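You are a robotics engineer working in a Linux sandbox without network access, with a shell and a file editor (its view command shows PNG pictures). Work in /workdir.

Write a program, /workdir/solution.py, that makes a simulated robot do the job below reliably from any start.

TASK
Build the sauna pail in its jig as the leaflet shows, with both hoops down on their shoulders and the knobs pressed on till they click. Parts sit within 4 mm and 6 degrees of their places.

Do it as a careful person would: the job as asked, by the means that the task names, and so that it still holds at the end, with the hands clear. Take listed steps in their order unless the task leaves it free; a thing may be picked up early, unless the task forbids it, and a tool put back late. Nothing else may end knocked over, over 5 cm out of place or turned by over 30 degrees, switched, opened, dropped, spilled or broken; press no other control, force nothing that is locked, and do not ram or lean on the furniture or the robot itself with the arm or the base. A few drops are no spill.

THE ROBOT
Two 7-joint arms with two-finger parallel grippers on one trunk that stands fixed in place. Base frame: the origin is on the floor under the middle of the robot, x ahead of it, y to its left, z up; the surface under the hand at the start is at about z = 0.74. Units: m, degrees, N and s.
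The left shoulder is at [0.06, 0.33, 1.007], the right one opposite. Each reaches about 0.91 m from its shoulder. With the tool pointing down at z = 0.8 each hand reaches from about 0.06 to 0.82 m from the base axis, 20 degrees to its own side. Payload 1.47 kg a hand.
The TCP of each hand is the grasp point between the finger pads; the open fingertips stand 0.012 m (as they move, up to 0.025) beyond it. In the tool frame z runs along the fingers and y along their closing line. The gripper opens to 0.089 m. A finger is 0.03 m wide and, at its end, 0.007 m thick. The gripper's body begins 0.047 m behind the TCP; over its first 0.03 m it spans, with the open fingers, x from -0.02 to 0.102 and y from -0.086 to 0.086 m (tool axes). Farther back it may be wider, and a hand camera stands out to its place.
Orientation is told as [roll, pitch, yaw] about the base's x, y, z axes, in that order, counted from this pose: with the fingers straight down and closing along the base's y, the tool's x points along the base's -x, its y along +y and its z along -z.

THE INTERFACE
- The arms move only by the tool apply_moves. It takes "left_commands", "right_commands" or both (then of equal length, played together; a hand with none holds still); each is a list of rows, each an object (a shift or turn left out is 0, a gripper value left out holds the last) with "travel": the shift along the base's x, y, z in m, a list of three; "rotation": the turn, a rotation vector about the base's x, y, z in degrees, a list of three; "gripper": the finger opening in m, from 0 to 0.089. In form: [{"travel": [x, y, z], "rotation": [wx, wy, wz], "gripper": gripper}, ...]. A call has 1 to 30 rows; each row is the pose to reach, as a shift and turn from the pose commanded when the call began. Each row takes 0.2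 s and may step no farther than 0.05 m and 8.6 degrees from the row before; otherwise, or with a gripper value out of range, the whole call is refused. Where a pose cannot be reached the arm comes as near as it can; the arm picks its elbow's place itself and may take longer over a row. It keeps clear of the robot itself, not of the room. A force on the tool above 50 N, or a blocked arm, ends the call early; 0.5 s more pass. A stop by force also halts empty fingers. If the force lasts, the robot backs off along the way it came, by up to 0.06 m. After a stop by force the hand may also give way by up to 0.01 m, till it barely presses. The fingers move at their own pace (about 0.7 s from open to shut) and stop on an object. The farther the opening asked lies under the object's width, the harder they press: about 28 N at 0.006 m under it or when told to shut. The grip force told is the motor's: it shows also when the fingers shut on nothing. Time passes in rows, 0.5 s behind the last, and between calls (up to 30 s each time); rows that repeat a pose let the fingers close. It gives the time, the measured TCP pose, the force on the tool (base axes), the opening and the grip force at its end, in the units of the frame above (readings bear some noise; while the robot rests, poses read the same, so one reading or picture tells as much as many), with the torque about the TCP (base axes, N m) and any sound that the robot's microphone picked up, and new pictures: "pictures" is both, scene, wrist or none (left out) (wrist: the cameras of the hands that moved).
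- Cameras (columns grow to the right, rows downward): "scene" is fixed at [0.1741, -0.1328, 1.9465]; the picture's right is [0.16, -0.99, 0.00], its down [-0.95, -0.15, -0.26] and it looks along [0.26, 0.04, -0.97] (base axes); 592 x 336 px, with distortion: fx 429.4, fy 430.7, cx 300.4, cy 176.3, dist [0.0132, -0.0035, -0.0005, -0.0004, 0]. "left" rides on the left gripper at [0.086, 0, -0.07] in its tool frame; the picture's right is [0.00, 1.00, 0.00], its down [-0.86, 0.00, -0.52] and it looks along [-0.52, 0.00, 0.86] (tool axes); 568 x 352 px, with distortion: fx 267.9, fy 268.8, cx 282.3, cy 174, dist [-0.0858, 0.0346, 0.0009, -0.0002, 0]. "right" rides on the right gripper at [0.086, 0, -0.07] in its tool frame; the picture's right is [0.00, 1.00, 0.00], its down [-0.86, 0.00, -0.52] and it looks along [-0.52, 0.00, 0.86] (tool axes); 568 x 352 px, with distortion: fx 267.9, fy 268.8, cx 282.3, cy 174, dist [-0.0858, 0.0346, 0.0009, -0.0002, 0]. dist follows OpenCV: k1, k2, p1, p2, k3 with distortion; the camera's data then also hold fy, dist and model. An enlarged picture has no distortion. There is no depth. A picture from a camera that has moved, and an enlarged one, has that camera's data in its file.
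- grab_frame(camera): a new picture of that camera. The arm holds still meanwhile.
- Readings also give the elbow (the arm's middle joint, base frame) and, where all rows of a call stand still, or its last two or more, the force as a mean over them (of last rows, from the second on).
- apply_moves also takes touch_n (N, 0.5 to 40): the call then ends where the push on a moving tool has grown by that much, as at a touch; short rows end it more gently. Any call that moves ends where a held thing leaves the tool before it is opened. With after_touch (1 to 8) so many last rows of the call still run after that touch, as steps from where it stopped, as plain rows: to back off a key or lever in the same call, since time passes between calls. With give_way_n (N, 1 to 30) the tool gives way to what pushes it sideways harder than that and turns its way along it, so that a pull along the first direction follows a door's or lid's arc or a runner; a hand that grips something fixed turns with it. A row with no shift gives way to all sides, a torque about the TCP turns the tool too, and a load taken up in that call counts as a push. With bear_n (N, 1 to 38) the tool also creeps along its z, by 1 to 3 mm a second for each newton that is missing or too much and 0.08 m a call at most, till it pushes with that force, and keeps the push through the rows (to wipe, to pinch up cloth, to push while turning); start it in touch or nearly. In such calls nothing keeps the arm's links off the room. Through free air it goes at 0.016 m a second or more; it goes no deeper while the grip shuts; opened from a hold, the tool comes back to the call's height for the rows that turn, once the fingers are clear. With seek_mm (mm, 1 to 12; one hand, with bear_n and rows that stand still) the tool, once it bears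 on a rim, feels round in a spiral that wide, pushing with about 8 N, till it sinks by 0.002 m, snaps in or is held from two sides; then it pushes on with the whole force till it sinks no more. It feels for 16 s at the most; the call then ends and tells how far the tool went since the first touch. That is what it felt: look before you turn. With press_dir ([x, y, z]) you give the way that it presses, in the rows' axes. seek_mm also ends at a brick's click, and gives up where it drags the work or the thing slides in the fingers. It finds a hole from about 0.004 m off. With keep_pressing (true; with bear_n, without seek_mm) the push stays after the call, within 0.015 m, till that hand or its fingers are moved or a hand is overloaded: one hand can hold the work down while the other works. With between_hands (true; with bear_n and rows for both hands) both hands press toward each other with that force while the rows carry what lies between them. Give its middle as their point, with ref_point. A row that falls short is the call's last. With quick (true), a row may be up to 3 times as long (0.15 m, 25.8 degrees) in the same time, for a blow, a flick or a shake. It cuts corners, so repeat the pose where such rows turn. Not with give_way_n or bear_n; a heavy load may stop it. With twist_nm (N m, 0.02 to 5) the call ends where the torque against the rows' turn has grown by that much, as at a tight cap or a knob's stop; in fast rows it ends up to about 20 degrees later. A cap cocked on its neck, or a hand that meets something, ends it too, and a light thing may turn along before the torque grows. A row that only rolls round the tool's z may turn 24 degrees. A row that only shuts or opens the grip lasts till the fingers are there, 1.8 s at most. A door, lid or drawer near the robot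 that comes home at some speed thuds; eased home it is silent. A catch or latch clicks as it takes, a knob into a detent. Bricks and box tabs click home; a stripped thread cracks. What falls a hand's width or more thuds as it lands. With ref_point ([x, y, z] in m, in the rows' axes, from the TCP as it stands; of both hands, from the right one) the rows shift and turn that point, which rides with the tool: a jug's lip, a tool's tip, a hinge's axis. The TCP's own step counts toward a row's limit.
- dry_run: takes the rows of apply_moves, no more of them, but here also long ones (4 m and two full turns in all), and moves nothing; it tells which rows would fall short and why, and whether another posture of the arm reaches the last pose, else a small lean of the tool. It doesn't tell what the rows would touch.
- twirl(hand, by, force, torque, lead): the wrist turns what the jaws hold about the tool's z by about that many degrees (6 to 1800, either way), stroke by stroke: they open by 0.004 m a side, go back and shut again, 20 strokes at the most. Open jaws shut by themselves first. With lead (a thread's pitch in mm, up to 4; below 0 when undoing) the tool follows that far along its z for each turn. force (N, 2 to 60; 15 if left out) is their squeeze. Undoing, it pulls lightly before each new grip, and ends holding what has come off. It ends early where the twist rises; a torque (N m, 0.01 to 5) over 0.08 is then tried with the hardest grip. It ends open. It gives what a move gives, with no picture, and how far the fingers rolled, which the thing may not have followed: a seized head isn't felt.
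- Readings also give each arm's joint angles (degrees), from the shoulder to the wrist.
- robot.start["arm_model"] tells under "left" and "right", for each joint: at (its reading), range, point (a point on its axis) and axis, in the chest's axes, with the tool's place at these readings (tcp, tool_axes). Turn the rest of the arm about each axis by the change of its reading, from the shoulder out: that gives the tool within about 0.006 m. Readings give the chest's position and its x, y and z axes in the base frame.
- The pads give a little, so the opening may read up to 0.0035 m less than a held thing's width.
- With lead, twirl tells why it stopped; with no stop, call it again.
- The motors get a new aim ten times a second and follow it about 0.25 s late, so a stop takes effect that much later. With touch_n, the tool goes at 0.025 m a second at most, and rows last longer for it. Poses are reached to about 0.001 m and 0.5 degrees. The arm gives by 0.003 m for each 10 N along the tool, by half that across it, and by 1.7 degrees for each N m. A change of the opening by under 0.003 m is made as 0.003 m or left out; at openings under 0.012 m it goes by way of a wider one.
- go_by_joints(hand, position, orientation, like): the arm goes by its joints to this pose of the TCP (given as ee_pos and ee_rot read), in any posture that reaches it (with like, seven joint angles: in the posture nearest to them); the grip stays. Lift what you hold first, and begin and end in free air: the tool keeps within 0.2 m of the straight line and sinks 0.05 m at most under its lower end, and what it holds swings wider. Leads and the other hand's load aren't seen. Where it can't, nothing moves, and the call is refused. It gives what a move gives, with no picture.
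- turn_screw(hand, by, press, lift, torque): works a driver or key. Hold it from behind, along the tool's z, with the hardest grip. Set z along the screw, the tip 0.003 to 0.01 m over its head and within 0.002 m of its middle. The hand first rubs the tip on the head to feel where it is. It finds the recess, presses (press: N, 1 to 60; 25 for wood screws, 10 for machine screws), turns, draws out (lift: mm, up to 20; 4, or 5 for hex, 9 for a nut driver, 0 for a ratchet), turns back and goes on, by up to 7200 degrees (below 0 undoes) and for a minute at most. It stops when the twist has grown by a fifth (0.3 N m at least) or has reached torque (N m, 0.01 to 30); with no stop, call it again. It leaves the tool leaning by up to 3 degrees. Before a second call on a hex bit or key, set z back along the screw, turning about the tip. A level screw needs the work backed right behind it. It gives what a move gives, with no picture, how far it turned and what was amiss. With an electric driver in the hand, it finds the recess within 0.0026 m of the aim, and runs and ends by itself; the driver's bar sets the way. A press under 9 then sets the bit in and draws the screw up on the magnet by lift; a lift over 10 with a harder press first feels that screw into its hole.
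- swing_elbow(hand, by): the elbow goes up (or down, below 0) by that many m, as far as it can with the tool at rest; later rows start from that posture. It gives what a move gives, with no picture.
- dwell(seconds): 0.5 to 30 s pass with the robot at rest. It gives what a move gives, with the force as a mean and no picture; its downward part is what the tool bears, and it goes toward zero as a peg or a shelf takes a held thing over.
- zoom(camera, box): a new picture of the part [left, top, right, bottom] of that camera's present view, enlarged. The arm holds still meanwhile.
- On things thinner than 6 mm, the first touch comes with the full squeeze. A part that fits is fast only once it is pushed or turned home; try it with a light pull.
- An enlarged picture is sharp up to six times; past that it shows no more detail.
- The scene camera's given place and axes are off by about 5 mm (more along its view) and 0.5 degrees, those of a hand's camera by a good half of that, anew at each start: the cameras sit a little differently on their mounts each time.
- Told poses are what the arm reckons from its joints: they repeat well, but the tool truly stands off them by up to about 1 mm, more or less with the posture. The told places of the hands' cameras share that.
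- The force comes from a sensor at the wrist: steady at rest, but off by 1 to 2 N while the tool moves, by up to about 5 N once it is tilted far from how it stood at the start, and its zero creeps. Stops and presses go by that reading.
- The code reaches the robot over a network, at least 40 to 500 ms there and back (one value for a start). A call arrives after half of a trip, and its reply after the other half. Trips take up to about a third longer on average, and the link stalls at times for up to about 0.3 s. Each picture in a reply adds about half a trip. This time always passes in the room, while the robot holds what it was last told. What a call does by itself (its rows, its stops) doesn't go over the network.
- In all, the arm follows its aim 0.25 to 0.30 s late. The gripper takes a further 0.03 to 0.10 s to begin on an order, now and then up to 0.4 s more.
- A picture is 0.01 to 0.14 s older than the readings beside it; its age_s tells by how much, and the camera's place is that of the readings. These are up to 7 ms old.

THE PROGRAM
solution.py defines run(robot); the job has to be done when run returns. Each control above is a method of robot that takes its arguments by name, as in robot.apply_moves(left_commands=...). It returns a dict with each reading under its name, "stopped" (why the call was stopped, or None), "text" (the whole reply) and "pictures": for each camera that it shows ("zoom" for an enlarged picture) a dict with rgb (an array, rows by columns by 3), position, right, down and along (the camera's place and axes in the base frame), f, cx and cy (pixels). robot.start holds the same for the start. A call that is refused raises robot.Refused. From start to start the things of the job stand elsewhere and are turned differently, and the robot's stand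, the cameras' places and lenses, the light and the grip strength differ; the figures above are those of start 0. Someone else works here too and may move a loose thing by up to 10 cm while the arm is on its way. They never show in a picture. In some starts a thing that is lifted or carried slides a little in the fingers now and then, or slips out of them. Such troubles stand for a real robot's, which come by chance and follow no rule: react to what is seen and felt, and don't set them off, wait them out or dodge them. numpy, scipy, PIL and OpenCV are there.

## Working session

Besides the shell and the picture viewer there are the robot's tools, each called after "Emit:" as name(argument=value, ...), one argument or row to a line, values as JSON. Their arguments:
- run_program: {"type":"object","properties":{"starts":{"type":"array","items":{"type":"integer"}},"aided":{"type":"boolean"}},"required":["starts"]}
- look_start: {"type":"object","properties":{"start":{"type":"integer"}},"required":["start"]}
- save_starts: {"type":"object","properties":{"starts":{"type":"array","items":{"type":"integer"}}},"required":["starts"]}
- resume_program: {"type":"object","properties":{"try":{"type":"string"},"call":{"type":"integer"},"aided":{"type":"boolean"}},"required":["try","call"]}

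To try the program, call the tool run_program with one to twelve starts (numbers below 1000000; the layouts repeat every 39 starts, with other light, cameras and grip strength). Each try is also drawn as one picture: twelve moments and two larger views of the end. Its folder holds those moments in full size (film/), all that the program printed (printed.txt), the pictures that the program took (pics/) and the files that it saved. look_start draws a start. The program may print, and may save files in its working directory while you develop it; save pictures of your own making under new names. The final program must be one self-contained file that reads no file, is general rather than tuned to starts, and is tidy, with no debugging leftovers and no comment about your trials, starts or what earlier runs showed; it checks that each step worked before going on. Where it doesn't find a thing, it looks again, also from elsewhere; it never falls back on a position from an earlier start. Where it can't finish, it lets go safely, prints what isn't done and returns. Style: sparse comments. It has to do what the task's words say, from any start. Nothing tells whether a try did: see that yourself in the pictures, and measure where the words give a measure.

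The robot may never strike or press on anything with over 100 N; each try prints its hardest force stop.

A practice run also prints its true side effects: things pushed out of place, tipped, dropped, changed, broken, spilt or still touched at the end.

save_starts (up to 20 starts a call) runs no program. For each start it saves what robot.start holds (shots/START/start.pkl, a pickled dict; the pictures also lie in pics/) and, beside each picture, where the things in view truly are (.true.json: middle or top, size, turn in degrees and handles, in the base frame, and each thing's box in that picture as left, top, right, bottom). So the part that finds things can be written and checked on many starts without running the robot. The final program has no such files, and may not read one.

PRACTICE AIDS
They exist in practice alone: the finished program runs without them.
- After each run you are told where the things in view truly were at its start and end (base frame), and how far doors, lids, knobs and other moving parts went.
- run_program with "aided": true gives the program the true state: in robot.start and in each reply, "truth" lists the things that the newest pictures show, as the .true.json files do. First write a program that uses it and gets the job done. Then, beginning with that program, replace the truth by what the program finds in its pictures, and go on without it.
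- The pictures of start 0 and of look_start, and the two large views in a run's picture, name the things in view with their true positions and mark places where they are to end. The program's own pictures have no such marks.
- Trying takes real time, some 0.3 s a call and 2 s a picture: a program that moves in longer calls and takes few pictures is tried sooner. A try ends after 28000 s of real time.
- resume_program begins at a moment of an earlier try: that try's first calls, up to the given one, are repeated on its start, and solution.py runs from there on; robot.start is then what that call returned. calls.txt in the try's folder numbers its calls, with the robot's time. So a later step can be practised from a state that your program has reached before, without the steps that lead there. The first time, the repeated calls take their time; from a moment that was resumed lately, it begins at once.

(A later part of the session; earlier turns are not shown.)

```bash
cd /workdir && cat src/g_plan.py
```

```text
# ---------------------------------------------------------------- planning

CEILING = TABLE + 0.26      # above this, nothing on the table is in the way
STAND_OFF = pose(-0.05 * UP)
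ELBOW_ROOM = 0.13


class Grasp:
    """A tool pose in a part's frame. Only a final grasp will do for fitting the part."""

    def __init__(self, tip, direction, closing, width, cost=0.0, final=False):
        self.width, self.cost, self.final = width * MM, cost, final
        self.opening = self.width + 0.014 * bool(width)
        R = np.array([np.cross(closing, direction), closing, direction]).T
        self.T = pose(np.array(tip) * MM - fingertip(self.width) * R[:, 2], R)

    def holds(self, opening):
        return max(self.width - 0.004, 0.001) < opening < self.width + 0.004


def stave_grasps(kind):
    lean, centre, width = ry(-LEAN), (2.6, 0, 113.5), 11.6
    sections = [(72, -2.0, 12.3, 35.6), (106, -3.0, 8.5, 33.9), (48, -1.3, 13.7, 36.2), (16, -0.4, 16.6, 37.6)]
    if kind == 'tall':
        lean, centre, width = np.eye(3), (PEG_X, 0, 162), 9.0
        sections.append((150, -3.3, 5.2, 24.6))
    for side, angle in itertools.product((1, -1), (0, 5, -5, 10, -10, 20, -20, 32, -32, 45, -45, 60, -60, 80, -80)):
        direction = lean @ rx(angle) @ -UP
        tip = centre + 11.5 * direction - [0, 9 * np.sin(np.radians(angle)), 0]
        yield Grasp(tip, direction, side * lean[:, 0], width, abs(angle) / 25, abs(angle) < 40)
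    for z, inner, outer, width in sections:
        cost = 2 + abs(z - 72) / 30
        for side, way, angle in itertools.product((1, -1), (1, -1), (42, 54, 70, 90, 115)):
            direction = ry(-LEAN) @ rx(way * angle) @ -UP
            tip = [(inner + outer) / 2, 0, z] + 3 * direction
            yield Grasp(tip, direction, side * ry(-LEAN)[:, 0], outer - inner, cost + 0.5)
        for side, way, angle in itertools.product((1, -1), (1, -1), (15, 30, 42, 54, 70, 90, 110, 130)):
            direction = ry(way * angle) @ -UP
            corner = 15.5 * abs(direction[2])
            x = inner + 1.6 + corner if way > 0 else outer + 0.7 - corner
            x = x if angle > 20 else outer - 2
            slide = (outer - 2 - x) / np.tan(np.radians(way * angle)) if 20 < angle else 0
            if angle > 20 or z > 100:
                yield Grasp((x, 0, z - slide), direction, (0, side, 0), width, cost)


def part_grasps(kind):
    if kind in STAVES:
        yield from stave_grasps(kind)
    elif kind in HOOPS:
        for side in (1, -1):
            yield Grasp((HOOP_RADIUS[kind] - 0.7, 0, 7), -UP, (side, 0, 0), 3.6, 0, True)
    else:
        slides = {0: 0, 20: 0.7, -20: 0.7, 55: 2, -55: 2} if kind == 'bar' else {0: 0, 8: 1.5, -8: 1.5}
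        for (x, cost), angle in itertools.product(slides.items(), (0, 12, -12, 25, -25)):
            tip = x, 0, 2.5 + 14 * abs(np.sin(np.radians(angle)))
            yield Grasp(tip, ry(angle) @ -UP, (0, 1, 0), 22, cost + abs(angle) / 10, cost < 2)
    if kind == 'bar':
        for x, side in itertools.product((0, 40, -40), (1, -1)):
            yield Grasp((x, 2, BAR_HEIGHT / 2), (0, -1, 0), side * UP, BAR_HEIGHT, 3 + abs(x) / 40)
    if kind == 'knob':
        for way, angle in itertools.product((1, -1), (45, 57, 123, 135)):
            yield Grasp((0, 0, 7.5), ry(way * angle) @ -UP, (0, 1, 0), 22, 4)


def hoop_presses(kind):
    """The shut fingers on a hoop's edge, leaning away from the staves."""
    for side, lean in itertools.product((1, -1), (15, 25)):
        edge = [HOOP_RADIUS[kind] - 2.3, 0, HOOP_HEIGHT + 1]
        yield Grasp(edge + ry(lean) @ [15.5, 0, 0], ry(lean) @ -UP, (0, side, 0), 0)


def touches(thing, along):
    """The shut fingers on the middle of a lying part's top."""
    skin, middle = thing.skin(), thing.middle[:2]
    top = [*middle, skin[np.linalg.norm(skin[:, :2] - middle, axis=1) < 0.008, 2].max()]
    corners = np.array(oblong(-15.5, 15.5, -7, 7, 0)) * MM
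    for yaw, roll, pitch in itertools.product((0, 90, 180, 270), (0, 15, -15, 28, -28), (0, 25, -25)):
        R = rz(heading(along)) @ turn([roll, pitch, 0]) @ rz(yaw) @ DOWN
        tips = corners @ R.T
        tip = top - tips[tips[:, 2] < tips[:, 2].min() + MM].mean(0)
        R = thing.T[:3, :3].T @ R
        yield Grasp(put(inv(thing.T), tip) / MM, R[:, 2], R[:, 1], 0, (abs(roll) + abs(pitch)) / 20)


GRASPS = {kind: [grasp for grasp in part_grasps(kind)
                 if gripper(grasp.opening).distance(put(inv(grasp.T), SOLIDS[kind].skin)).min() > 0.003] for kind in KIT}
PRESSES = {kind: list(hoop_presses(kind)) for kind in HOOPS}
PRESSES['knob'] = [Grasp((0, 0, KNOB_HEIGHT + 8), ry(lean) @ -UP, (0, 1, 0), 0, abs(lean) / 3) for lean in (0, 10, -10)]


def stances(kind, upright):
    """Ways to leave a part on the table: its turn and height when it is let go, and its turn at rest."""
    if kind in STAVES:
        lying = ry(-88.4), ry(93.5), ry(90) @ rz(102.9), ry(90) @ rz(-102.9)
        return [(ry(-1.3), 0, np.eye(3))] if upright else [(R, 0, R) for R in lying]
    if kind == 'knob':
        return [(R, height, R) for R in [np.eye(3) if upright else ry(-90)] for height in (0, 0.006)]
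    return [(np.eye(3), 0, np.eye(3))] + [(rx(47), 0, np.eye(3))] * (kind == 'bar')


def alike(kind, T):
    """The poses in which a part looks the same, or into which the shutting fingers roll a stave that lies on edge."""
    if kind in STAVES and abs(T[2, 1]) > 0.9:
        return [T, flipped(Thing(kind, T), rz(-np.degrees(np.arctan(T[2, 0] / T[2, 1])))).T]
    if kind == 'knob' and 45 < tilt(T) < 135:
        T = pose(T[:3, 3], frame_about(T[:3, 2]))
    return [T @ pose(R=rz(yaw)) for yaw in range(0, 360, {'short': 360, 'tall': 360, 'bar': 180}.get(kind, 20))]


class Obstacles:
    """Points on the things around, each with the gap that should be kept from it and the overlap that it bears."""

    def __init__(self, scene, things):
        self.table, rows = scene.table, [np.zeros((0, 5))]
        for thing in things:
            if thing in scene.built:
                want, give = (0.002, 0.002) if thing.kind == 'short' else (0.004, 0.0012)
            elif thing.kind == 'leaflet':
                want, give = 0.02, -0.002
            elif thing.kind in STAVES and tilt(thing.T) < 60:
                want, give = 0.009, -0.001
            else:
                want, give = 0.003, 0.0
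            points = thing.skin()
            rows.append(np.c_[points, np.tile([want, give], (len(points), 1))])
        rows = np.concatenate(rows)
        self.rows = rows[np.argsort(rows[:, 2])]

    def room(self, solid, poses):
        """One where the solid is well clear in all these poses, zero or less where it touches."""
        room = 1.0
        for T in poses:
            corners = put(T, solid.corners)
            low, high = corners.min(0) - 0.015, corners.max(0) + 0.015
            rows = self.rows[np.searchsorted(self.rows[:, 2], low[2]):]
            rows = rows[(rows[:, 0] > low[0]) & (rows[:, 0] < high[0]) & (rows[:, 1] > low[1]) & (rows[:, 1] < high[1])]
            if len(rows):
                room = min(room, ((solid.distance(put(inv(T), rows[:, :3])) + rows[:, 4]) / rows[:, 3]).min())
        return room

    def clear_of_arm(self, arm, q):
        _, joints, _ = arm.forward(q)
        points = np.r_[spread(joints[0, 3], joints[0, 4], 0.03), spread(joints[0, 4], joints[0, 6], 0.03)]
        rows = self.rows[np.searchsorted(self.rows[:, 2], points[:, 2].min() - 0.075):, :3]
        return points[:, 2].min() > self.table + 0.09 and not (len(rows) and cKDTree(points).query(rows)[0].min() < 0.075)


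def lowest(T, solid):
    return put(T, solid.corners)[:, 2].min()


class Visit:
    """A hand at a part: the ways from there to free air, with and without the part, and the postures at their ends."""

    def __init__(self, hand, grasp, spot, q, cost):
        self.hand, self.grasp, self.spot, self.q, self.cost = hand, grasp, spot, q, cost
        self.tool, self.opening, self.rest = spot @ grasp.T, grasp.opening, spot
        self.empty = self.loaded = None
        self.checked = False


class Planner:
    """Finds grasps and stops on the way for the scene as it is now."""

    def __init__(self, arms, scene, shun=None):
        self.arms, self.scene, self.shun = arms, scene, shun
        self.visited, self.obstacles, self.cleared = {}, {}, {}

    def around(self, thing, loose_only=False):
        if (thing, loose_only) not in self.obstacles:
            others = [t for t in self.scene.things if t is not thing and not (loose_only and t not in self.scene.loose)]
            self.obstacles[thing, loose_only] = Obstacles(self.scene, others)
        return self.obstacles[thing, loose_only]

    def apart(self, hand, T):
        """By how much the gripper keeps clear of the trunk and both arms' columns."""
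        corners = put(T, gripper(0.05).corners)
        trunk = np.maximum(corners[:, 0] - 0.1, np.abs(corners[:, 1]) - 0.33).min()
        return min(trunk, *(np.linalg.norm((corners - arm.point[0])[:, :2], axis=1).min() - (0.125 if name == hand else 0.19)
                            for name, arm in self.arms.items()))

    def lane(self, hand, corners, q, outline):
        """The way on from these tool poses, straight up until the outline clears the ceiling; and the posture there."""
        arm, T = self.arms[hand], corners[-1]
        points = put(T, outline)
        pivot, gate, rise = points[points[:, 2] < points[:, 2].min() + 0.005].mean(0), T, 0.0
        for _ in range(2):
            rise += max(CEILING - put(gate, outline)[:, 2].min(), 0)
            gate = arm.eased(shifted(T, rise * UP), pivot + rise * UP)
        top = next((top for top in (shifted(T, h * UP) for h in np.linspace(rise, 0, 27)) if arm.stretch(top) < REACH), T)
        way = corners + [top, gate]
        postures, ok = arm.inverse(np.array(way), q)
        smooth = np.abs(postures - q)[:, 4].max() < 60 and (postures[:, 5] * np.sign(q[5])).min() > 8
        if ok.all() and smooth and arm.slack(postures).min() > 7 and min(self.apart(hand, T) for T in way) > -0.005:
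            return way, postures[-1]

    def visits(self, hand, thing, spot, grasps):
        """For each grasp that the hand can take on the part at this spot, its visits."""
        known = self.visited.setdefault((hand, thing, spot.tobytes()), {})
        new = [grasp for grasp in grasps if grasp not in known]
        known.update({grasp: [] for grasp in new})
        options = [(grasp, T) for T in alike(thing.kind, spot) for grasp in new
                   if (T @ grasp.T)[2, 2] < -0.42 and lowest(T @ grasp.T, gripper(grasp.width)) > self.scene.table - 0.001]
        if options:
            arm, obstacles = self.arms[hand], self.around(thing)
            tools = np.array([T @ grasp.T for grasp, T in options])
            for (grasp, T), tool, q, ok in zip(options, tools, *arm.postures(tools)):
                if ok and arm.slack(q) > 9 and abs(q[5]) > 12 and q[3] > 35 and self.apart(hand, tool) > 0:
                    room = min(obstacles.room(gripper(opening), [tool]) for opening in (grasp.opening, grasp.width))
                    if room > 0:
                        strain = max(0, 55 - q[3]) / 15 + max(0, 20 - arm.slack(q)) / 10 + 2 * (1 + tool[2, 2])
                        strain += max(0, 1 - self.apart(hand, tool) / 0.05)
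                        strain += sum(6 * np.exp(-a / 12) for d, a in (gap(tool, B) for B in self.scene.blocked) if d < 0.03)
                        known[grasp].append(Visit(hand, grasp, T, q, 6 * (1 - room) ** 2 + strain))
        return {grasp: known[grasp] for grasp in grasps if known[grasp]}

    def passable(self, visit, thing):
        """Works out a visit's lanes, and what their narrowness adds to its cost."""
        if not visit.checked:
            visit.checked = True
            room = self.empty_room(visit, thing)
            if room > 0 and visit.grasp.width:
                room = min(room, self.loaded_room(visit, thing))
            visit.cost += 3 * (1 - room) ** 2 if room > 0 else np.inf
        return visit.cost < np.inf

    def empty_room(self, visit, thing):
        arm, obstacles, tool = self.arms[visit.hand], self.around(thing), visit.tool
        hand = gripper(visit.grasp.opening)
        lane = self.lane(visit.hand, [tool, arm.eased(tool @ STAND_OFF)], visit.q, hand.corners)
        room = obstacles.room(hand, polyline(lane[0], 0.012, 9)) if lane and obstacles.clear_of_arm(arm, visit.q) else 0
        if room > 0:
            visit.empty, way = lane, polyline(lane[0][:2], 0.012, 9)
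            for opening in visit.grasp.opening + np.array([0.008, 0.016]):
                if obstacles.room(gripper(opening), way) >= 1 and lowest(tool, gripper(opening)) > self.scene.table:
                    visit.opening = opening
        return room

    def loaded_room(self, visit, thing):
        obstacles, loose = self.around(thing), self.around(thing, loose_only=True)
        tool, hand, held = visit.tool, gripper(visit.grasp.width), inv(visit.grasp.T)
        corners = [tool, self.arms[visit.hand].eased(shifted(tool, 0.03 * UP))]
        visit.loaded = self.lane(visit.hand, corners, visit.q, np.r_[hand.corners, put(held, thing.solid.corners)])
        if not visit.loaded:
            return 0
        way, lifted = polyline(visit.loaded[0], 0.012, 9)[1:], polyline(visit.loaded[0][1:], 0.025, 9)
        touching = max(0, 0.4 - loose.room(thing.solid, [visit.spot]))
        return min(obstacles.room(hand, way), obstacles.room(thing.solid, [T @ held for T in lifted]) + 1,
                   loose.room(thing.solid, [T @ held for T in way]) + touching)

    def reachable(self, thing, spot, grasps):
        return any(self.passable(visit, thing) for hand in HANDS
                   for visits in self.visits(hand, thing, spot, grasps).values() for visit in visits)

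    def transfer(self, thing, start, spot, grasps):
        """The best way to take a part from one pose to another in one of these grasps: cost, pick and place."""
        options = []
        for hand in HANDS:
            picks = self.visits(hand, thing, start, grasps)
            hopeful = [grasp for grasp in picks if min(visit.cost for visit in picks[grasp]) < np.inf]
            for grasp, places in self.visits(hand, thing, spot, hopeful).items():
                options += [(grasp.cost + a.cost + b.cost, a, b) for a in picks[grasp] for b in places]
        best = None
        for cost, a, b in sorted(options, key=lambda option: option[0]):
            if cost == np.inf or best and cost > best[0] - 0.3:
                break
            if self.passable(b, thing) and self.passable(a, thing):
                cost = a.grasp.cost + a.cost + b.cost
                best = (cost, a, b) if not best or cost < best[0] else best
        return best

    def clearings(self, thing, upright):
        """Free places on the table, first those that both hands reach well: poses to let go in, and poses at rest."""
        if (thing, upright) in self.cleared:
            return self.cleared[thing, upright]
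        scene, solid, spots = self.scene, thing.solid, self.cleared.setdefault((thing, upright), [])
        points = put(scene.jig, grid((-0.2, 0.25), (-0.62, 0.63), 0.0, 0.02).reshape(-1, 3))
        free = cKDTree(self.around(thing).rows[:, :2]).query(points[:, :2], distance_upper_bound=0.2)[0]
        free = np.minimum(free, scene.inset(points) - 0.05) * (np.linalg.norm(points - scene.jig[:3, 3], axis=1) > 0.12)
        reach = np.array([np.linalg.norm((points - arm.point[0])[:, :2], axis=1) for arm in self.arms.values()])
        worth = np.minimum(free, solid.radius + 0.04) - 0.2 * np.maximum(reach.max(0) - 0.58, 0)
        worth[(free < 0.035) | (reach.min(0) < 0.27)] = -1
        if self.shun:
            worth[cKDTree(self.shun.skin()).query(points)[0] < ELBOW_ROOM + solid.radius] = -1

        def on_table(point, R):
            T = pose(point - R @ solid.middle, R)
            return shifted(T, (scene.table - lowest(T, solid)) * UP)

        while worth.max() > -1 and len(spots) < 100:
            point = points[worth.argmax()]
            worth[np.linalg.norm(points - point, axis=1) < 0.07] = -1
            for (R, height, resting), yaw in itertools.product(stances(thing.kind, upright), range(0, 360, 45)):
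                T, rest = shifted(on_table(point, rz(yaw) @ R), height * UP), on_table(point, rz(yaw) @ resting)
                if not (yaw and upright and thing.kind in (*HOOPS, 'knob')) and scene.inset(put(T, solid.corners)).min() > 0.01 \
                        and self.around(thing).room(solid, [T, rest]) >= 1:
                    spots.append((T, rest))
        return spots

    def route(self, thing, start, goals, stops):
        """The first transfer of a way to one of the goals with this many stops; the last stop is upright."""
        grasps = GRASPS[thing.kind]
        if stops == 0:
            ways = [self.transfer(thing, start, goal, [grasp for grasp in grasps if grasp.final]) for goal in goals]
            return min(filter(None, ways), key=lambda way: way[0], default=None) if goals else (0,)
        best, tried = None, 0
        for spot, rest in self.clearings(thing, stops == 1) if self.reachable(thing, start, grasps) else ():
            way = self.transfer(thing, start, spot, grasps)
            if way and (not best or way[0] < best[0]):
                onward = self.route(thing, rest, goals, stops - 1)
                if onward and (not best or way[0] + onward[0] < best[0]):
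                    best, way[2].rest = (way[0] + onward[0], *way[1:]), rest
            tried += bool(best)
            if tried > 24 / stops:
                break
        return best

    def choose(self, things, goals):
        """Of these parts the one that is easiest to bring nearer to a goal: cost, stops, part, pick and place."""
        finals = [grasp for thing in things[:1] for grasp in GRASPS[thing.kind] if grasp.final]
        if goals and not any(self.reachable(thing, goal, finals) for goal in goals for thing in things[:2]):
            return None
        options = []
        for stops in range(0 if goals else 1, 3):
            for thing in things:
                way = self.route(thing, thing.T, goals, stops)
                if way:
                    options.append((way[0] + 5 * stops + 10 * max(0, 0.3 - thing.quality), stops, thing, *way[1:]))
                if stops and options and min(option[0] for option in options) < 5 * stops + 5:
                    break
            if options and min(option[0] for option in options) < 5 * stops + 9:
                break
        return min(options, key=lambda option: option[0], default=None)

    def movable(self, thing, start):
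        return any(self.route(thing, start, [], stops) for stops in (1, 2))

    def drag(self, thing):
        """How to slide a lying part to where it can be picked up: the visit, and the tool's way along the table."""
        along = thing.T[:3, 0 if thing.kind == 'bar' else 2]
        if thing.kind not in (*STAVES, 'bar') or abs(along[2]) > 0.5 or self.movable(thing, thing.T):
            return None
        obstacles, loose, grasps = self.around(thing), self.around(thing, loose_only=True), list(touches(thing, along))
        along, options = unit(along * [1, 1, 0]), []
        shifts = itertools.product(np.arange(-4, 5) * 0.035, (0, 0.016, -0.016, 0.035, -0.035, 0.06, -0.06))
        for a, b in sorted(shifts, key=lambda shift: np.hypot(*shift))[1:]:
            steps = [0, a * along, a * along + b * np.cross(UP, along)]
            way = polyline([shifted(thing.T, step) for step in steps], 0.01, 9)
            if self.scene.inset(put(way[-1], thing.solid.middle)) < 0.035 \
                    or obstacles.room(thing.solid, way) < min(obstacles.room(thing.solid, way[:1]), 0) - 1 \
                    or loose.room(thing.solid, way) < min(loose.room(thing.solid, way[:1]), 0.5) - 0.1:
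                continue
            slide = self.transfer(thing, thing.T, way[-1], grasps)
            if slide and gap(slide[1].tool, slide[2].tool)[1] < 1:
                tools = [shifted(slide[1].tool, step) for step in steps]
                lift = self.transfer(thing, way[-1], way[-1], GRASPS[thing.kind])
                if lift and obstacles.room(gripper(0), polyline(tools, 0.01, 9)) > 0.3:
                    options.append((slide[0] + lift[0] + 20 * np.hypot(a, b), way[-1], slide[1], tools))
        for _, end, visit, tools in sorted(options, key=lambda option: option[0])[:6]:
            if self.movable(thing, end):
                return visit, tools
```

```bash
cd /workdir && cat src/i_hand.py
```

```text
# ---------------------------------------------------------------- handling parts

class Handler(Looker):
    """Picks parts up, measures how they sit in the fingers, and puts them down."""

    def enter(self, visit, lane):
        """Goes to the upper end of a lane; one that can't be got to is shunned from then on."""
        try:
            self.travel(visit.hand, lane[0][-1], lane[1])
        except Mishap:
            if not self.held or self.holding():
                self.scene.blocked.append(visit.tool)
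            raise

    def holding(self):
        return self.held and self.origin.grasp.holds(self.rig.opening(self.origin.hand))

    def approach(self, visit):
        """Brings the open hand to just short of a visit's pose, with a look on the way and one there."""
        _, back, top, _ = visit.empty[0]
        self.enter(visit, visit.empty)
        views = [self.glance(visit.hand)]
        self.rig.go(visit.hand, top, back, grip=max(visit.grasp.opening + 0.02, 0.035))
        return views + [self.glance(visit.hand)]

    def leave(self, visit):
        self.rig.go(visit.hand, *visit.empty[0][2:])

    def close_on(self, visit, tool):
        """Moves the fingers in round a part and shuts them."""
        rig, hand = self.rig, visit.hand
        rig.arrive(hand, rig.arm[hand].eased(tool @ STAND_OFF), grip=visit.opening)
        rig.move(hand, tool, step=0.005, touch_n=5)
        if gap(rig.tool(hand), tool)[0] < 0.004:
            rig.arrive(hand, tool)
            rig.grip(hand, 0)
        print('  grip', rig.opening(hand), rig.force(hand), np.round(gap(rig.tool(hand), tool), 4))  # DEV
        if not visit.grasp.holds(rig.opening(hand)):
            self.scene.blocked.append(tool)
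            self.withdraw(hand, visit.opening)
            raise Mishap('the fingers missed a part')

    def withdraw(self, hand, opening):
        self.rig.grip(hand, max(opening, 0.013))
        self.rig.move(hand, self.rig.arm[hand].eased(self.rig.tool(hand) @ STAND_OFF), step=0.01)

    def aim(self, thing, visit):
        """Goes up to a loose part and gives the tool pose on it, or None if a close look shows that the plan won't fit."""
        views, planned = self.approach(visit), thing.T
        self.scene.recheck(thing, views)
        tool = thing.T @ inv(planned) @ visit.tool
        print('  pick', round(thing.quality, 2), round(thing.cover, 2), np.round(gap(tool, visit.tool), 4))  # DEV
        self.note('pick', views[-1].stage(self.scene.things))  # DEV
        distance, angle = gap(tool, visit.tool)
        if thing.quality > 0.15 and thing.cover > 0.2 and distance < 0.005 and angle < 8:
            return tool
        self.leave(visit)
        if thing.quality < 0.2 or thing.cover < 0.2:
            raise Mishap(f'a {NAMES[thing.kind]} is not where it seemed to be')

    def pick(self, thing, visit):
        """Takes the part as planned, and tells whether it did."""
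        rig, scene, hand, tool = self.rig, self.scene, visit.hand, self.aim(thing, visit)
        if tool is None:
            return False
        self.close_on(visit, shifted(tool, max(0, scene.table - lowest(tool, gripper(visit.grasp.width))) * UP))
        scene.loose.remove(thing)
        self.held, self.origin = Thing(thing.kind, inv(visit.grasp.T)), visit
        rig.go(hand, rig.arm[hand].eased(shifted(tool, 0.03 * UP)), step=0.006)
        rig.go(hand, *visit.loaded[0][2:])
        self.fault(hand)  # DEV
        return True

    def tool_for(self, T):
        """The tool pose that puts the held part at T, leaning where that is too high to reach."""
        return self.rig.arm[self.origin.hand].eased(T @ inv(self.held.T), T[:3, 3])

    def part_pose(self, hand):
        return self.rig.tool(hand) @ self.held.T

    def carry(self, visit, height):
        """Brings the held part to this height over its spot."""
        top, over = visit.loaded[0][2], self.tool_for(shifted(visit.spot, height * UP))
        self.enter(visit, visit.loaded)
        self.rig.go(visit.hand, *([top, over] if top[2, 3] > over[2, 3] + 0.01 else [over]))

    def inspect(self, hand, *points):
        """Measures how the part sits in the fingers, where it may have slid or turned; gives the view."""
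        rig, held = self.rig, self.held
        rig.rest()
        view = rig.picture(hand, np.concatenate([put(self.part_pose(hand), held.solid.corners), *points]))
        pads = view.tool @ pose(0.016 * UP)
        down = pads[:3, :3] @ unit(-pads[2, :3] * [1, 0, 1])
        parts = [Thing(held.kind, shifted(pads @ pose(R=ry(swing)) @ inv(pads) @ view.tool @ held.T, slide * down))
                 for slide in (0, 0.005, 0.01) for swing in (0, 8, -8)]
        for part in parts:
            view.stage(self.scene.things + [part])
            part.quality = refine([part], [view], (2, 0.5, 2, 1, 3, 1), (3, 2, 1, 0.6), pads, most=200)
        part = max(parts, key=lambda part: part.quality + 0.03 * (part is parts[0]))
        view.stage(self.scene.things + [part])
        d = inv(pads) @ part.T @ inv(view.tool @ held.T) @ pads  # DEV
        print('  held', round(part.quality, 2), parts.index(part), (d[:3, 3] / MM).round(1), rotvec(d[:3, :3]).round(1))  # DEV
        self.note('held', view)  # DEV
        if part.quality < 0.21:
            raise Mishap(f'the {NAMES[held.kind]} does not sit in the fingers as it should')
        held.T = inv(view.tool) @ part.T
        return view

    def sight(self, view, targets, goal):
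        """The goal, moved by as much as the things round it seem shifted from here."""
        copies = [Thing(thing.kind, thing.T) for thing in targets]
        view.stage([thing for thing in view.staged if thing not in targets] + copies)
        quality = refine(copies, [view], (1.5, 1.5, 0, 0, 0, 0.1), (2, 1, 0.6), goal, most=max(60, 600 // len(copies)))
        print('  target', round(quality, 2), ((inv(goal) @ copies[0].T @ inv(targets[0].T) @ goal)[:3, 3] / MM).round(1))  # DEV
        self.note('target', view)  # DEV
        return copies[0].T @ inv(targets[0].T) @ goal if quality > 0.15 else goal

    def lower(self, hand, T, touch=4, step=0.0015):
        """Moves the held part to T, or till it touches; tells how far above T it ends."""
        stopped = self.rig.move(hand, self.tool_for(T), step=step, touch_n=touch)
        if not self.holding():
            raise Mishap(f'the {NAMES[self.held.kind]} slipped out')
        print('  lower', bool(stopped), ((inv(T) @ self.part_pose(hand))[:3, 3] / MM).round(1))  # DEV
        return self.part_pose(hand)[2, 3] - T[2, 3]

    def release(self, visit, T):
        thing, self.held = Thing(self.held.kind, T), None
        self.withdraw(visit.hand, visit.grasp.width + 0.008)
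        return thing

    def set_down(self, visit):
        """Leaves the held part on whatever is at the spot. A stave only stays up if it is set down plumb."""
        self.carry(visit, 0.03)
        if self.held.kind in STAVES and tilt(visit.spot) < 3:
            self.inspect(visit.hand)
            self.rig.arrive(visit.hand, self.tool_for(shifted(visit.spot, 0.008 * UP)), step=0.01)
        self.lower(visit.hand, shifted(visit.spot, -0.006 * UP), touch=2.5)
        return self.release(visit, visit.rest)

    def let_go(self):
        """After a mishap: puts back what is still held, and takes the hands up."""
        rig = self.rig
        if self.holding():
            hand = self.origin.hand
            try:
                self.set_down(self.origin)
            except Mishap:
                if self.holding():
                    drop = lowest(self.part_pose(hand), self.held.solid) - self.scene.table + 0.005
                    rig.move(hand, shifted(rig.tool(hand), -drop * UP), step=0.005, touch_n=3)
                    self.release(self.origin, None)
        self.held = None
        for hand in HANDS:
            self.rise(hand)

    def move_on(self, things, goals, shun=None, dearest=np.inf):
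        """Picks up one of these parts and gives the visit at a goal; None if it didn't get that far, False if it can't."""
        self.mark()  # DEV
        choice = Planner(self.rig.arm, self.scene, shun).choose(things, goals)
        if not choice or choice[0] > dearest:
            return False
        _, stops, thing, pick, place = choice
        print(thing.kind, 'stops', stops, pick.hand, thing.middle.round(3), 'tilt', round(tilt(thing.T)), 'tool', round(180 - tilt(pick.tool)), round(180 - tilt(place.tool)), 'w', round(pick.grasp.width / MM), round(pick.cost, 1), round(place.cost, 1), round(choice[0], 1), 'to', place.spot[:3, 3].round(3))  # DEV
        if self.pick(thing, pick):
            if not stops:
                return place
            self.scene.loose.append(self.set_down(place))
            self.scene.loose[-1].quality = 0.4
            self.leave(place)

    def drag(self, things):
        """Slides one of these parts, under the fingertips, out of a tight spot; tells whether there was a way."""
        rig, planner = self.rig, Planner(self.rig.arm, self.scene)
        for thing in things:
            plan = planner.drag(thing)
            if plan:
                visit, tools = plan
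                print('drag', thing.kind, visit.hand, (tools[-1] - tools[0])[:2, 3].round(3))  # DEV
                hand, tool = visit.hand, self.aim(thing, visit)
                if tool is not None:
                    rig.grip(hand, 0)
                    rig.move(hand, shifted(tool, 0.005 * UP), shifted(tool, -0.008 * UP), step=0.004, touch_n=3)
                    start = rig.tool(hand)
                    rig.move(hand, *[shifted(start, (T - tools[0])[:3, 3]) for T in tools[1:]],
                             step=0.004, bear_n=5, press_dir=[0, 0, -1])
                    thing.T = shifted(thing.T, (rig.tool(hand) - start)[:3, 3] * [1, 1, 0])
                    rig.move(hand, rig.arm[hand].eased(shifted(rig.tool(hand), 0.06 * UP)), step=0.01)
                    rig.grip(hand, 0.06)
                    self.scene.follow(thing, [rig.picture(hand)])
                return True
        return False

    def make_room(self, things):
        """Moves the nearest neighbour of one of these parts well away from it; tells whether there was one."""
        pairs = [(cKDTree(thing.skin()).query(other.skin()[::5])[0].min(), i, j)
                 for i, thing in enumerate(things) for j, other in enumerate(self.scene.loose) if other is not thing]
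        return any(self.move_on([self.scene.loose[j]], [], things[i]) is None
                   for distance, i, j in sorted(pairs)[:6] if distance < ELBOW_ROOM)

    def fetch(self, kind, goals):
        """Gets a part of this kind into a hand that can fit it, and gives that hand's visit at a goal.

        What lies across the jig goes first; so do staves that lie where the growing pail would shut them in.
        """
        scene = self.scene
        for _ in range(20):
            things, aims = [thing for thing in scene.loose if thing.kind == kind], goals
            across = [thing for thing in scene.loose if scene.from_jig(thing) < 0.092]
            fallen = [t for t in scene.loose if t.kind in STAVES and tilt(t.T) > 20 and scene.from_jig(t) < 0.17]
            if not things:
                raise Mishap(f'no {NAMES[kind]} is in sight')
            if across:
                things, aims = across, goals if len(across) == 1 and across[0] in things else []
            elif fallen and self.move_on(fallen, [], dearest=20) is None:
                continue
            place = self.move_on(things, aims)
            if place:
                return place
            if place is False and not (self.drag(things) or self.make_room(things)):
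                break
        raise Mishap(f'no way was found to bring a {NAMES[kind]} to the jig')
```

```bash
cd /workdir && cat src/j_job.py dev.py
```

```text
# ---------------------------------------------------------------- building the pail

SLOTS = (0, 7, 13, 8, 12, 9, 11, 10, 1, 6, 2, 5, 3, 4)
HOLE = (APOTHEM + PEG_X) * MM
PEG_HEIGHT = (TALL_HEIGHT - NECK_TOP) * MM
HOVER, OVER_BASE = 0.145, 0.025      # heights of a stave's foot above the groove's floor
SEARCH = np.r_[[[0, 0, 0]], circle(1.5, 0, 6), circle(3, 0, 10)] * MM


class Builder(Handler):

    def slot(self, k):
        return self.scene.jig @ pose(R=rz(90 + k * PITCH)) @ pose(np.array([APOTHEM, 0, GROOVE_FLOOR]) * MM)

    def places(self):
        """Each part's kind and pose in the finished pail, in the leaflet's order."""
        def over(height, x=0.0):
            return self.scene.jig @ pose(R=rz(90)) @ pose([x, 0, (GROOVE_FLOOR + height) * MM])
        return [('short' if k % 7 else 'tall', self.slot(k)) for k in SLOTS] + \
               [(kind, over(SHOULDER[kind])) for kind in HOOPS] + [('bar', over(NECK_TOP))] + \
               [('knob', over(NECK_TOP + BAR_HEIGHT, x)) for x in (HOLE, -HOLE)]

    def built_at(self, kind, T):
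        return next((t for t in self.scene.built if t.kind == kind and gap(t.T, T)[0] < 0.015), None)

    def done(self, kind, T):
        thing = self.built_at(kind, T)
        return bool(thing and thing.seated)

    def staves(self):
        return [thing for thing in self.scene.built if thing.kind in STAVES]

    def confirm(self, thing, visit):
        """Counts a part that was just let go as built, and checks that it stands where it should."""
        scene = self.scene
        scene.built.append(thing)
        self.rig.rest()
        view = self.rig.picture(visit.hand)
        seen = Thing(thing.kind, thing.T)
        view.stage(scene.things[:scene.things.index(thing)] + scene.loose + [seen])
        quality = refine([seen], [view], (1, 1, 1, 1.5, 2, 1), (3, 2, 1), thing.T)
        print('  placed', round(quality, 2), ((inv(thing.T) @ seen.T)[:3, 3] / MM).round(1), rotvec((inv(thing.T) @ seen.T)[:3, :3]).round(1))  # DEV
        self.note('placed', view)  # DEV
        self.leave(visit)
        if quality < 0.12 or not fits(seen, thing.T):
            raise Mishap(f'a {NAMES[thing.kind]} does not seem to be in its place')

    def examine(self):
        """Looks at the pail from three sides and measures each part in it."""
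        rig, scene = self.rig, self.scene
        self.mark('examine')  # DEV
        centre, views = scene.jig[:3, 3], []
        hand = min(HANDS, key=lambda hand: hand in self.parked)
        self.rise(hand)
        rig.grip(hand, 0.089)
        for angle in (180, 60, -60, 120, -120):
            if len(views) < 3 and self.look(hand, centre + rz(angle * SIDE[hand]) @ [0.2, 0, 0.39], centre + 0.11 * UP):
                views.append(rig.picture(hand, centre + np.r_[circle(101, 25), circle(75, 190)] * MM))
        if len(views) < 2:
            raise Mishap('the pail could not be looked at')
        count = len(scene.built)
        scene.measure_built(views)
        for view in views:  # DEV
            self.note('examine', view)  # DEV
        print('examined', [(t.kind[0], round(t.quality, 2), round(t.cover, 2), (put(inv(T) @ t.T, t.solid.middle * [1, 1, 2]) / MM - t.solid.middle * [1, 1, 2] / MM).round(1).tolist()) for k, T in self.places() for t in [self.built_at(k, T)] if t])  # DEV
        if len(scene.built) < count:
            raise Mishap('a part of the pail is not in its place')

    def visit_to(self, thing, spot, grasps, cost=lambda visit: 0):
        """The best visit of an empty hand to a part of the pail."""
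        planner = Planner(self.rig.arm, self.scene)
        visits = [visit for hand in HANDS for found in planner.visits(hand, thing, spot, grasps).values() for visit in found]
        for visit in sorted(visits, key=lambda v: v.cost + v.grasp.cost + cost(v) + 0.5 * (v.hand in self.parked)):
            planner.passable(visit, thing)
            if visit.empty:
                return visit
        raise Mishap(f'a {NAMES[thing.kind]} in the pail is out of reach')

    def backdrop(self, visit, T):
        """A pose near T in which the camera sees the held stave's foot against bare felt."""
        scene, solid = self.scene, self.held.solid
        obstacles = Obstacles(scene, scene.things)

        def room(poses):
            return min(obstacles.room(solid, poses), obstacles.room(gripper(visit.grasp.width), map(self.tool_for, poses)))

        def clutter(part):
            eye = put(self.tool_for(part), MOUNT[:3, 3])
            foot = grid((-0.004, 0.022), (0.006, 0.031), 0.0, 0.006).reshape(-1, 3) * [1, np.sign(put(inv(part), eye)[1]), 1]
            rays = put(part, foot) - eye
            ground = eye + rays * (scene.table - eye[2]) / rays[:, 2:]
            hidden = [thing.solid.hides(put(inv(thing.T), eye), put(inv(thing.T), ground)) for thing in scene.things]
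            lean = gap(self.tool_for(part) @ self.held.T, part)[1]
            return np.any(hidden + [scene.inset(ground) < 0], 0).mean() + 2 * gap(part, T)[0] + lean / 100

        parts = [T @ pose([x, y, 0]) for x in (0, 0.025, 0.035, 0.045, 0.06, 0.08) for y in (0, 0.02, -0.02, 0.045, -0.045)]
        return next(part for part in sorted(parts, key=clutter) if room(polyline([T, part], 0.008, 9)) >= room([T]) - 0.01)

    def sink(self, hand, goal, x, z):
        """Lowers the held stave from this offset toward the groove's floor; tells how far above that it ends."""
        self.rig.arrive(hand, self.tool_for(goal @ pose([x, 0, z])), step=0.002)
        above = self.lower(hand, goal @ pose([x, 0, -0.004])) - 0.004
        if 0.0015 < above < 0.014:
            above = self.lower(hand, goal @ pose([x, 0, -0.006]), touch=12) - 0.006
        return above

    def fit_stave(self, kind, place):
        """The stave comes down clear of its neighbours and moves in between them just over the base.

        If it misses the groove, it feels for the jig's rim and slides off that, against the base.
        """
        rig = self.rig
        sides = [side for side in (1, -1) for thing in self.staves()
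                 if 0.02 < side * put(inv(place), thing.T[:3, 3])[1] < 0.04 and gap(place, thing.T)[0] < 0.04]
        visit = self.fetch(kind, [place])
        hand, aside = visit.hand, np.array([0.008 * bool(sides), -0.0015 * sum(sides), 0])
        self.carry(visit, HOVER)
        for wide in aside, 1.5 * aside, 2 * aside:
            rig.go(hand, self.tool_for(self.backdrop(visit, shifted(place, HOVER * UP))), step=0.015)
            goal = self.sight(self.inspect(hand, put(place, circle(45, 20) * MM)), self.scene.fixtures[:2], place)
            rig.arrive(hand, self.tool_for(goal @ pose(wide + HOVER * UP)), step=0.015)
            if self.lower(hand, goal @ pose(wide + OVER_BASE * UP), step=0.005) < 0.003:
                rig.move(hand, self.tool_for(goal @ pose(OVER_BASE * UP)), step=0.002, touch_n=2.5)
                above = self.sink(hand, goal, 0, OVER_BASE) if put(inv(goal), self.part_pose(hand)[:3, 3])[0] < 0.003 else 1
                if 0.005 < above < OVER_BASE:
                    above = self.sink(hand, goal, 0.003, OVER_BASE)
                if 0.005 < above < OVER_BASE:
                    above = self.sink(hand, goal, -0.002, above + 0.0012)
                if above < 0.005:
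                    return self.confirm(self.release(visit, place), visit)
                rig.go(hand, self.tool_for(goal @ pose(wide + OVER_BASE * UP)), step=0.004)
            rig.go(hand, self.tool_for(goal @ pose(wide + HOVER * UP)), step=0.01)
        raise Mishap('a stave would not go in')

    def straighten(self):
        """Stands up the staves that lean out so far that a hoop would catch on them."""
        for _ in range(3):
            self.examine()
            leaning = [(self.built_at(kind, T), T) for kind, T in self.places()[:14]]
            leaning = [(stave, T) for stave, T in leaning
                       if put(inv(T) @ stave.T, [0, 0, min(2 * stave.solid.middle[2], NECK_TOP * MM)])[0] > 0.0016]
            for stave, T in leaning:
                print('straighten', stave.kind)  # DEV
                visit = self.visit_to(stave, T, [grasp for grasp in GRASPS[stave.kind] if grasp.final])
                self.approach(visit)
                self.close_on(visit, T @ pose(R=ry(-0.3)) @ visit.grasp.T)
                self.withdraw(visit.hand, visit.grasp.opening)
                self.leave(visit)
                stave.T = T
            if not leaning:
                return

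    def set_hoop(self, kind, place):
        """The fingers don't fit between hoop and staves, so the hoop is let go at their top and slides down."""
        rig, scene = self.rig, self.scene
        self.straighten()
        visit = self.fetch(kind, [scene.jig @ pose([0, 0, 0.131])])
        hand, height = visit.hand, 0.095
        self.carry(visit, height)
        for y in np.array([0, 0, 2, -2, 3.5, -3.5]) * MM:
            goal = self.sight(self.inspect(hand), self.staves(), visit.spot)
            rig.arrive(hand, self.tool_for(shifted(goal, [0, y, height])))
            self.lower(hand, shifted(goal, [0, y, 0]), step=0.004)
            self.inspect(hand)
            if tilt(self.part_pose(hand)) < 3 and self.part_pose(hand)[2, 3] < goal[2, 3] + 0.003:
                rig.arrive(hand, self.tool_for(goal))
                self.mark('drop')  # DEV
                scene.built.append(self.release(visit, place))
                self.leave(visit)
                return scene.built[-1]
            rig.go(hand, shifted(rig.tool(hand), (goal[2, 3] + height - self.part_pose(hand)[2, 3]) * UP), step=0.01)
        raise Mishap(f'the {NAMES[kind]} would not go over the staves')

    def fit_hoop(self, kind, place):
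        hoop = next((thing for thing in self.scene.built if thing.kind == kind), None) or self.set_hoop(kind, place)
        for off in (0, 0, 100, -100, 0):
            self.examine()
            hoop.seated = fits(hoop, place)
            if hoop.seated:
                return
            self.press_hoop(hoop, place, off)
        raise Mishap(f'the {NAMES[kind]} would not go down')

    def press_hoop(self, hoop, place, off):
        """Pushes a hoop down with the shut fingers, this many degrees round from its highest point."""
        rig = self.rig
        toward = heading(-hoop.T[:, 2]) + off
        visit = self.visit_to(hoop, hoop.T, PRESSES[hoop.kind], lambda v: abs(wrap(heading(v.spot[:, 0]) - toward)) / 8)
        print('press', hoop.kind, round(toward), round(heading(visit.spot[:, 0])))  # DEV
        self.approach(visit)
        rig.grip(visit.hand, 0)
        rig.go(visit.hand, visit.tool @ pose(-0.01 * UP), step=0.01)
        seated = pose(place[:3, 3], rz(heading(visit.spot[:, 0]))) @ visit.grasp.T
        rig.move(visit.hand, visit.tool, shifted(seated, -0.005 * UP), step=0.002, touch_n=15)
        print('  pressed to', (rig.tool(visit.hand)[:3, 3] - seated[:3, 3]).round(4) / MM)  # DEV
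        rig.go(visit.hand, *visit.empty[0][1:])
        hoop.T = place

    def find_pegs(self, visit, height):
        """The tops of both pegs, seen past the held bar from either side of it; the one under the camera first."""
        rig, hand, views = self.rig, visit.hand, []
        talls = sorted((t for t in self.staves() if t.kind == 'tall'), key=lambda t: -t.middle @ rig.tool(hand)[:3, 0])
        for y in (0.058, -0.058):
            rig.move(hand, self.tool_for(visit.spot @ pose([0, y, height])))
            views.append(self.inspect(hand, put(visit.spot, box(-80, 80, -14, 14, -25, 25)).reshape(-1, 3) * MM))
        pegs = []
        for tall in talls:
            necks = [Thing('neck', tall.T @ pose(R=rx(a) @ ry(b))) for a, b in ((0, 0), (1, 0), (-1, 0), (0, 1), (0, -1))]
            for neck in necks:
                for view in views:
                    view.stage([t for t in self.scene.things if t is not tall] + [neck, Thing('bar', view.tool @ self.held.T)])
                neck.quality = refine([neck], views, (0, 0, 0.5, 1.5, 1.5, 1), (2.5, 1.5, 1, 0.6), tall.T, most=200)
            neck = max(necks, key=lambda neck: neck.quality)
            pegs.append(put(neck.T, np.array([PEG_X, 0, TALL_HEIGHT]) * MM))
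            print('  peg', round(neck.quality, 2), (put(inv(visit.spot), pegs[-1]) / MM).round(1))  # DEV
        return pegs

    def fit_bar(self, kind, place):
        """One hole goes on its peg first, and draws that peg along while the other hole is brought over the other."""
        rig = self.rig
        visit = self.fetch(kind, [place])
        hand, height = visit.hand, 0.045
        self.carry(visit, height)
        first, second = self.find_pegs(visit, height)
        way = np.sign((first - second) @ visit.spot[:3, 0])

        def across(a, b):
            x = unit(a - b) * way
            y = unit(np.cross(UP, x))
            return pose(a - way * HOLE * x, np.array([x, y, np.cross(x, y)]).T)

        rig.go(hand, self.tool_for(across(first + 0.015 * UP, second + 0.015 * UP)))
        self.inspect(hand)
        for offset in SEARCH:
            rig.arrive(hand, self.tool_for(across(first + offset + 0.003 * UP, second + 0.012 * UP)), step=0.004)
            if self.lower(hand, across(first + offset - 0.005 * UP, second + 0.004 * UP), touch=2.5, step=0.001) < 0.002:
                break
        else:
            raise Mishap('the handle bar would not go on the first peg')
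        for offset in SEARCH:
            drawn = second + offset + 2 * HOLE * unit(first - second - offset)
            rig.arrive(hand, self.tool_for(across(drawn - 0.006 * UP, second + offset + 0.003 * UP)), step=0.002)
            if self.lower(hand, across(drawn - 0.012 * UP, second + offset - 0.005 * UP), touch=3, step=0.001) < 0.002:
                break
        else:
            raise Mishap('the handle bar would not go on the second peg')
        self.lower(hand, shifted(visit.spot, -0.004 * UP), touch=8)
        self.confirm(self.release(visit, visit.spot), visit)

    def set_knob(self, place):
        """Leaves a knob loose on its peg."""
        rig = self.rig
        visit = self.fetch('knob', [place])
        hand, height = visit.hand, 0.035
        self.carry(visit, height)
        holders = [t for t in self.scene.built if t.kind == 'bar' or t.kind == 'tall' and gap(t.T, place)[0] < 0.2]
        for attempt, offset in enumerate(SEARCH):
            if attempt % 7 == 0:
                rig.go(hand, self.tool_for(shifted(visit.spot, height * UP)), step=0.005)
                goal = self.sight(self.inspect(hand, put(place, circle(30, -10) * MM)), holders, visit.spot)
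            rig.arrive(hand, self.tool_for(shifted(goal, offset + 0.014 * UP)), step=0.005)
            if self.lower(hand, shifted(goal, offset - 0.002 * UP), touch=3, step=0.001) < 0.008:
                self.confirm(self.release(visit, goal), visit)
                return self.scene.built[-1]
        raise Mishap('a knob would not go on its peg')

    def fit_knob(self, kind, place):
        """The knob would slide in the grip, so the shut fingers press on its top."""
        rig, clicks = self.rig, self.rig.clicks
        knob = self.built_at(kind, place) or self.set_knob(place)
        if rig.clicks == clicks:
            self.mark('press')  # DEV
            visit = self.visit_to(knob, levelled(knob.T), PRESSES[kind])
            view = self.approach(visit)[-1].stage(self.scene.things)
            tool = self.sight(view, [t for t in self.scene.built if t.kind == 'bar' or t is knob], visit.spot) @ visit.grasp.T
            rig.grip(visit.hand, 0)
            rig.arrive(visit.hand, tool, step=0.01)
            rig.press(visit.hand, shifted(tool, -0.014 * UP), 39)
            rig.move(visit.hand, *visit.empty[0][1:])
        knob.seated = rig.clicks > clicks
        if not knob.seated:
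            raise Mishap('a knob did not click')

    def take_stock(self, attempt):
        scene = self.scene
        self.mark('stock')  # DEV
        if not scene.fixtures:
            self.park('left')
            self.find_jig()
        self.survey((0, 20, -20)[attempt % 3])
        if scene.missing():
            print('missing', scene.missing())  # DEV
            self.survey((-25, -20, 0)[attempt % 3], more=True)
        for kind, place in self.places():
            for thing in [t for t in scene.loose if t.kind == kind]:
                if scene.encircles(thing) if kind in HOOPS else fits(thing, place):
                    scene.loose.remove(thing)
                    scene.built.append(thing)
        print('stock', len(scene.built), 'built; missing', scene.missing(), [(t.kind, t.middle.round(3).tolist(), round(tilt(t.T)), round(t.quality, 2), round(t.cover, 2)) for t in scene.loose if tilt(t.T) > 1])  # DEV

    def undone(self):
        """The places that have no part yet, or one that is off."""
        if not self.scene.fixtures:
            return [(kind, None) for kind in self.scene.missing()]
        return [(kind, T) for kind, T in self.places() if not self.done(kind, T) or not fits(self.built_at(kind, T), T, 4)]

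    def build(self):
        steps = {'short': self.fit_stave, 'tall': self.fit_stave, 'wide': self.fit_hoop, 'narrow': self.fit_hoop,
                 'bar': self.fit_bar, 'knob': self.fit_knob}
        best, stuck = 0, 0
        for attempt in range(25):
            try:
                self.let_go()
                self.take_stock(attempt)
                for kind, place in self.places():
                    if not self.done(kind, place):
                        steps[kind](kind, place)
                return self.examine()
            except Mishap as mishap:
                print(f'Looking again: {mishap}.')
            best, stuck = max(best, len(self.scene.built)), 0 if len(self.scene.built) > best else stuck + 1
            if stuck > 4:
                return

    def finish(self):
        self.let_go()
        for hand in HANDS:
            with contextlib.suppress(Mishap):
                self.park(hand)
        undone = [NAMES[kind] for kind, _ in self.undone()]
        print('Not in place: ' + ', '.join(undone) + '.' if undone else 'The pail is built.')


def run(robot):
    builder = Builder(robot)
    try:
        builder.build()
    finally:
        builder.finish()


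import pickle,traceback,time
np.set_printoptions(suppress=True,legacy='1.25')
def _draw(view,k=1.5):
    im=cv2.resize(view.rgb,None,fx=k,fy=k,interpolation=cv2.INTER_CUBIC)
    for t in view.staged:
        i,o=visible_edges(t,view,500)
        if len(i)==0: continue
        uv=(view.project(put(t.T,t.solid.edge[i]))+0.5)*k-0.5
        for p,q in zip(uv,o): cv2.circle(im,(int(p[0]*16),int(p[1]*16)),13,(0,255,0) if q else (0,120,255),-1,cv2.LINE_AA,4)
    return im
_N=[0];_LOG=[];_CALLS=[0]
def _note(self,tag,view):
    _N[0]+=1;cv2.imwrite(f'n{_N[0]:03d}_{tag}.jpg',_draw(view)[...,::-1])
Looker.note=_note
def _state(b):
    S=b.scene;f=lambda ts:[(t.kind,t.T,t.quality,t.cover) for t in ts]
    return dict(fixtures=f(S.fixtures),built=f(S.built),loose=f(S.loose),outline=S.outline,seated=[t.seated for t in S.built],parked=set(b.parked),held=b.held and f([b.held]),
                cams={h:dict(c.__dict__,mounts=list(c.mounts[:40]),swatches=list(c.swatches)) for h,c in b.rig.cameras.items()})
class _Spy:
    def __init__(s,r): s.r=r;s.start=r.start;s.Refused=r.Refused;s.n=0;s.texts=[];s.truth=None
    def __getattr__(s,k):
        def f(**a):
            s.n+=1;o=getattr(s.r,k)(**a);s.texts.append((s.n,k,{x:y for x,y in a.items()},o['text']));s.truth=o.get('truth') or s.truth;return o
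        return f
RESUME=None;FAULT={}
def _fault(self,hand):
    k=self.held.kind;v=FAULT.get(k)
    if v and v.pop(0):
        self.rig.grip(hand,self.rig.opening(hand)+0.012);raise Mishap('injected drop of '+k)
Looker.fault=_fault
_KIND={'short pale stave':'short','tall brown stave':'tall','wide copper hoop':'wide','narrow copper hoop':'narrow','pail handle bar':'bar','handle knob':'knob'}
def _restore(b,st):
    def f(ts):
        out=[]
        for k,T,q,c in ts: t=Thing(k,T);t.quality,t.cover=q,c;out.append(t)
        return out
    S=b.scene;S.fixtures,S.built,S.loose,S.outline=f(st['fixtures']),f(st['built']),f(st['loose']),st['outline']
    for t,x in zip(S.built,st.get('seated',[True]*19)): t.seated=x
    b.parked=set(st['parked']);b.held=f(st['held'])[0] if st['held'] else None
    for h,c in b.rig.cameras.items(): c.__dict__.update(st['cams'][h])
    b.__dict__.update(st.get('extra',{}))
def run(robot):
    spy=_Spy(robot)
    if RESUME:
        D=pickle.load(open(f'/workdir/runs/{RESUME[0]}/marks.pkl','rb'));spy.start={**D['start'],**robot.start};spy.n=RESUME[1]
    b=Builder(spy);rig=b.rig;ov=rig.view;marks={}
    if RESUME: _restore(b,D['marks'][RESUME[1]])
    def view(name,picture):
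        _LOG.append(dict(cam=name,truth=spy.truth,pic={**picture,'rgb':cv2.imencode('.jpg',picture['rgb'],[cv2.IMWRITE_JPEG_QUALITY,95,cv2.IMWRITE_JPEG_SAMPLING_FACTOR,cv2.IMWRITE_JPEG_SAMPLING_FACTOR_444])[1]},n=spy.n,st={k:v for k,v in rig.now.items() if k not in('pictures','truth','text')},tag='',state=_state(b) if b.scene.outline is not None else None))
        return ov(name,picture)
    def mark(what=''):
        marks[spy.n]=_state(b);print(f'@{spy.n}',what,end=' ')
    rig.view=view;b.mark=mark
    import io,sys
    out=io.StringIO()
    try:
        with contextlib.redirect_stdout(out): MAIN(b)
    except Exception:
        print(traceback.format_exc()[-500:]);print(spy.texts[-1][3][:500])
    if spy.truth: spy.grab_frame(camera='scene');_LOG.append(dict(cam='scene',truth=spy.truth))
    open('dev.txt','w').write(out.getvalue())
    import re
    ls=[re.sub(r'^.*?Looking again: ','',l)[:45] for l in out.getvalue().splitlines() if 'Looking again' in l]
    print([(l,len(list(g))) for l,g in itertools.groupby(ls)][:8]);print(out.getvalue().splitlines()[-1][-150:])
    import resource;print('clock',rig.now['clock'],'cpu',round(time.process_time()),'MB',resource.getrusage(0).ru_maxrss//1024)
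    [pickle.dump(_LOG[i:i+250],open(f'log{i//250}.pkl','wb')) for i in range(0,len(_LOG),250)];pickle.dump(dict(start={k:v for k,v in spy.start.items() if k!='pictures'},marks=marks,texts=spy.texts),open('marks.pkl','wb'))
def MAIN(b):
    try: b.build()
    finally: b.finish()
```

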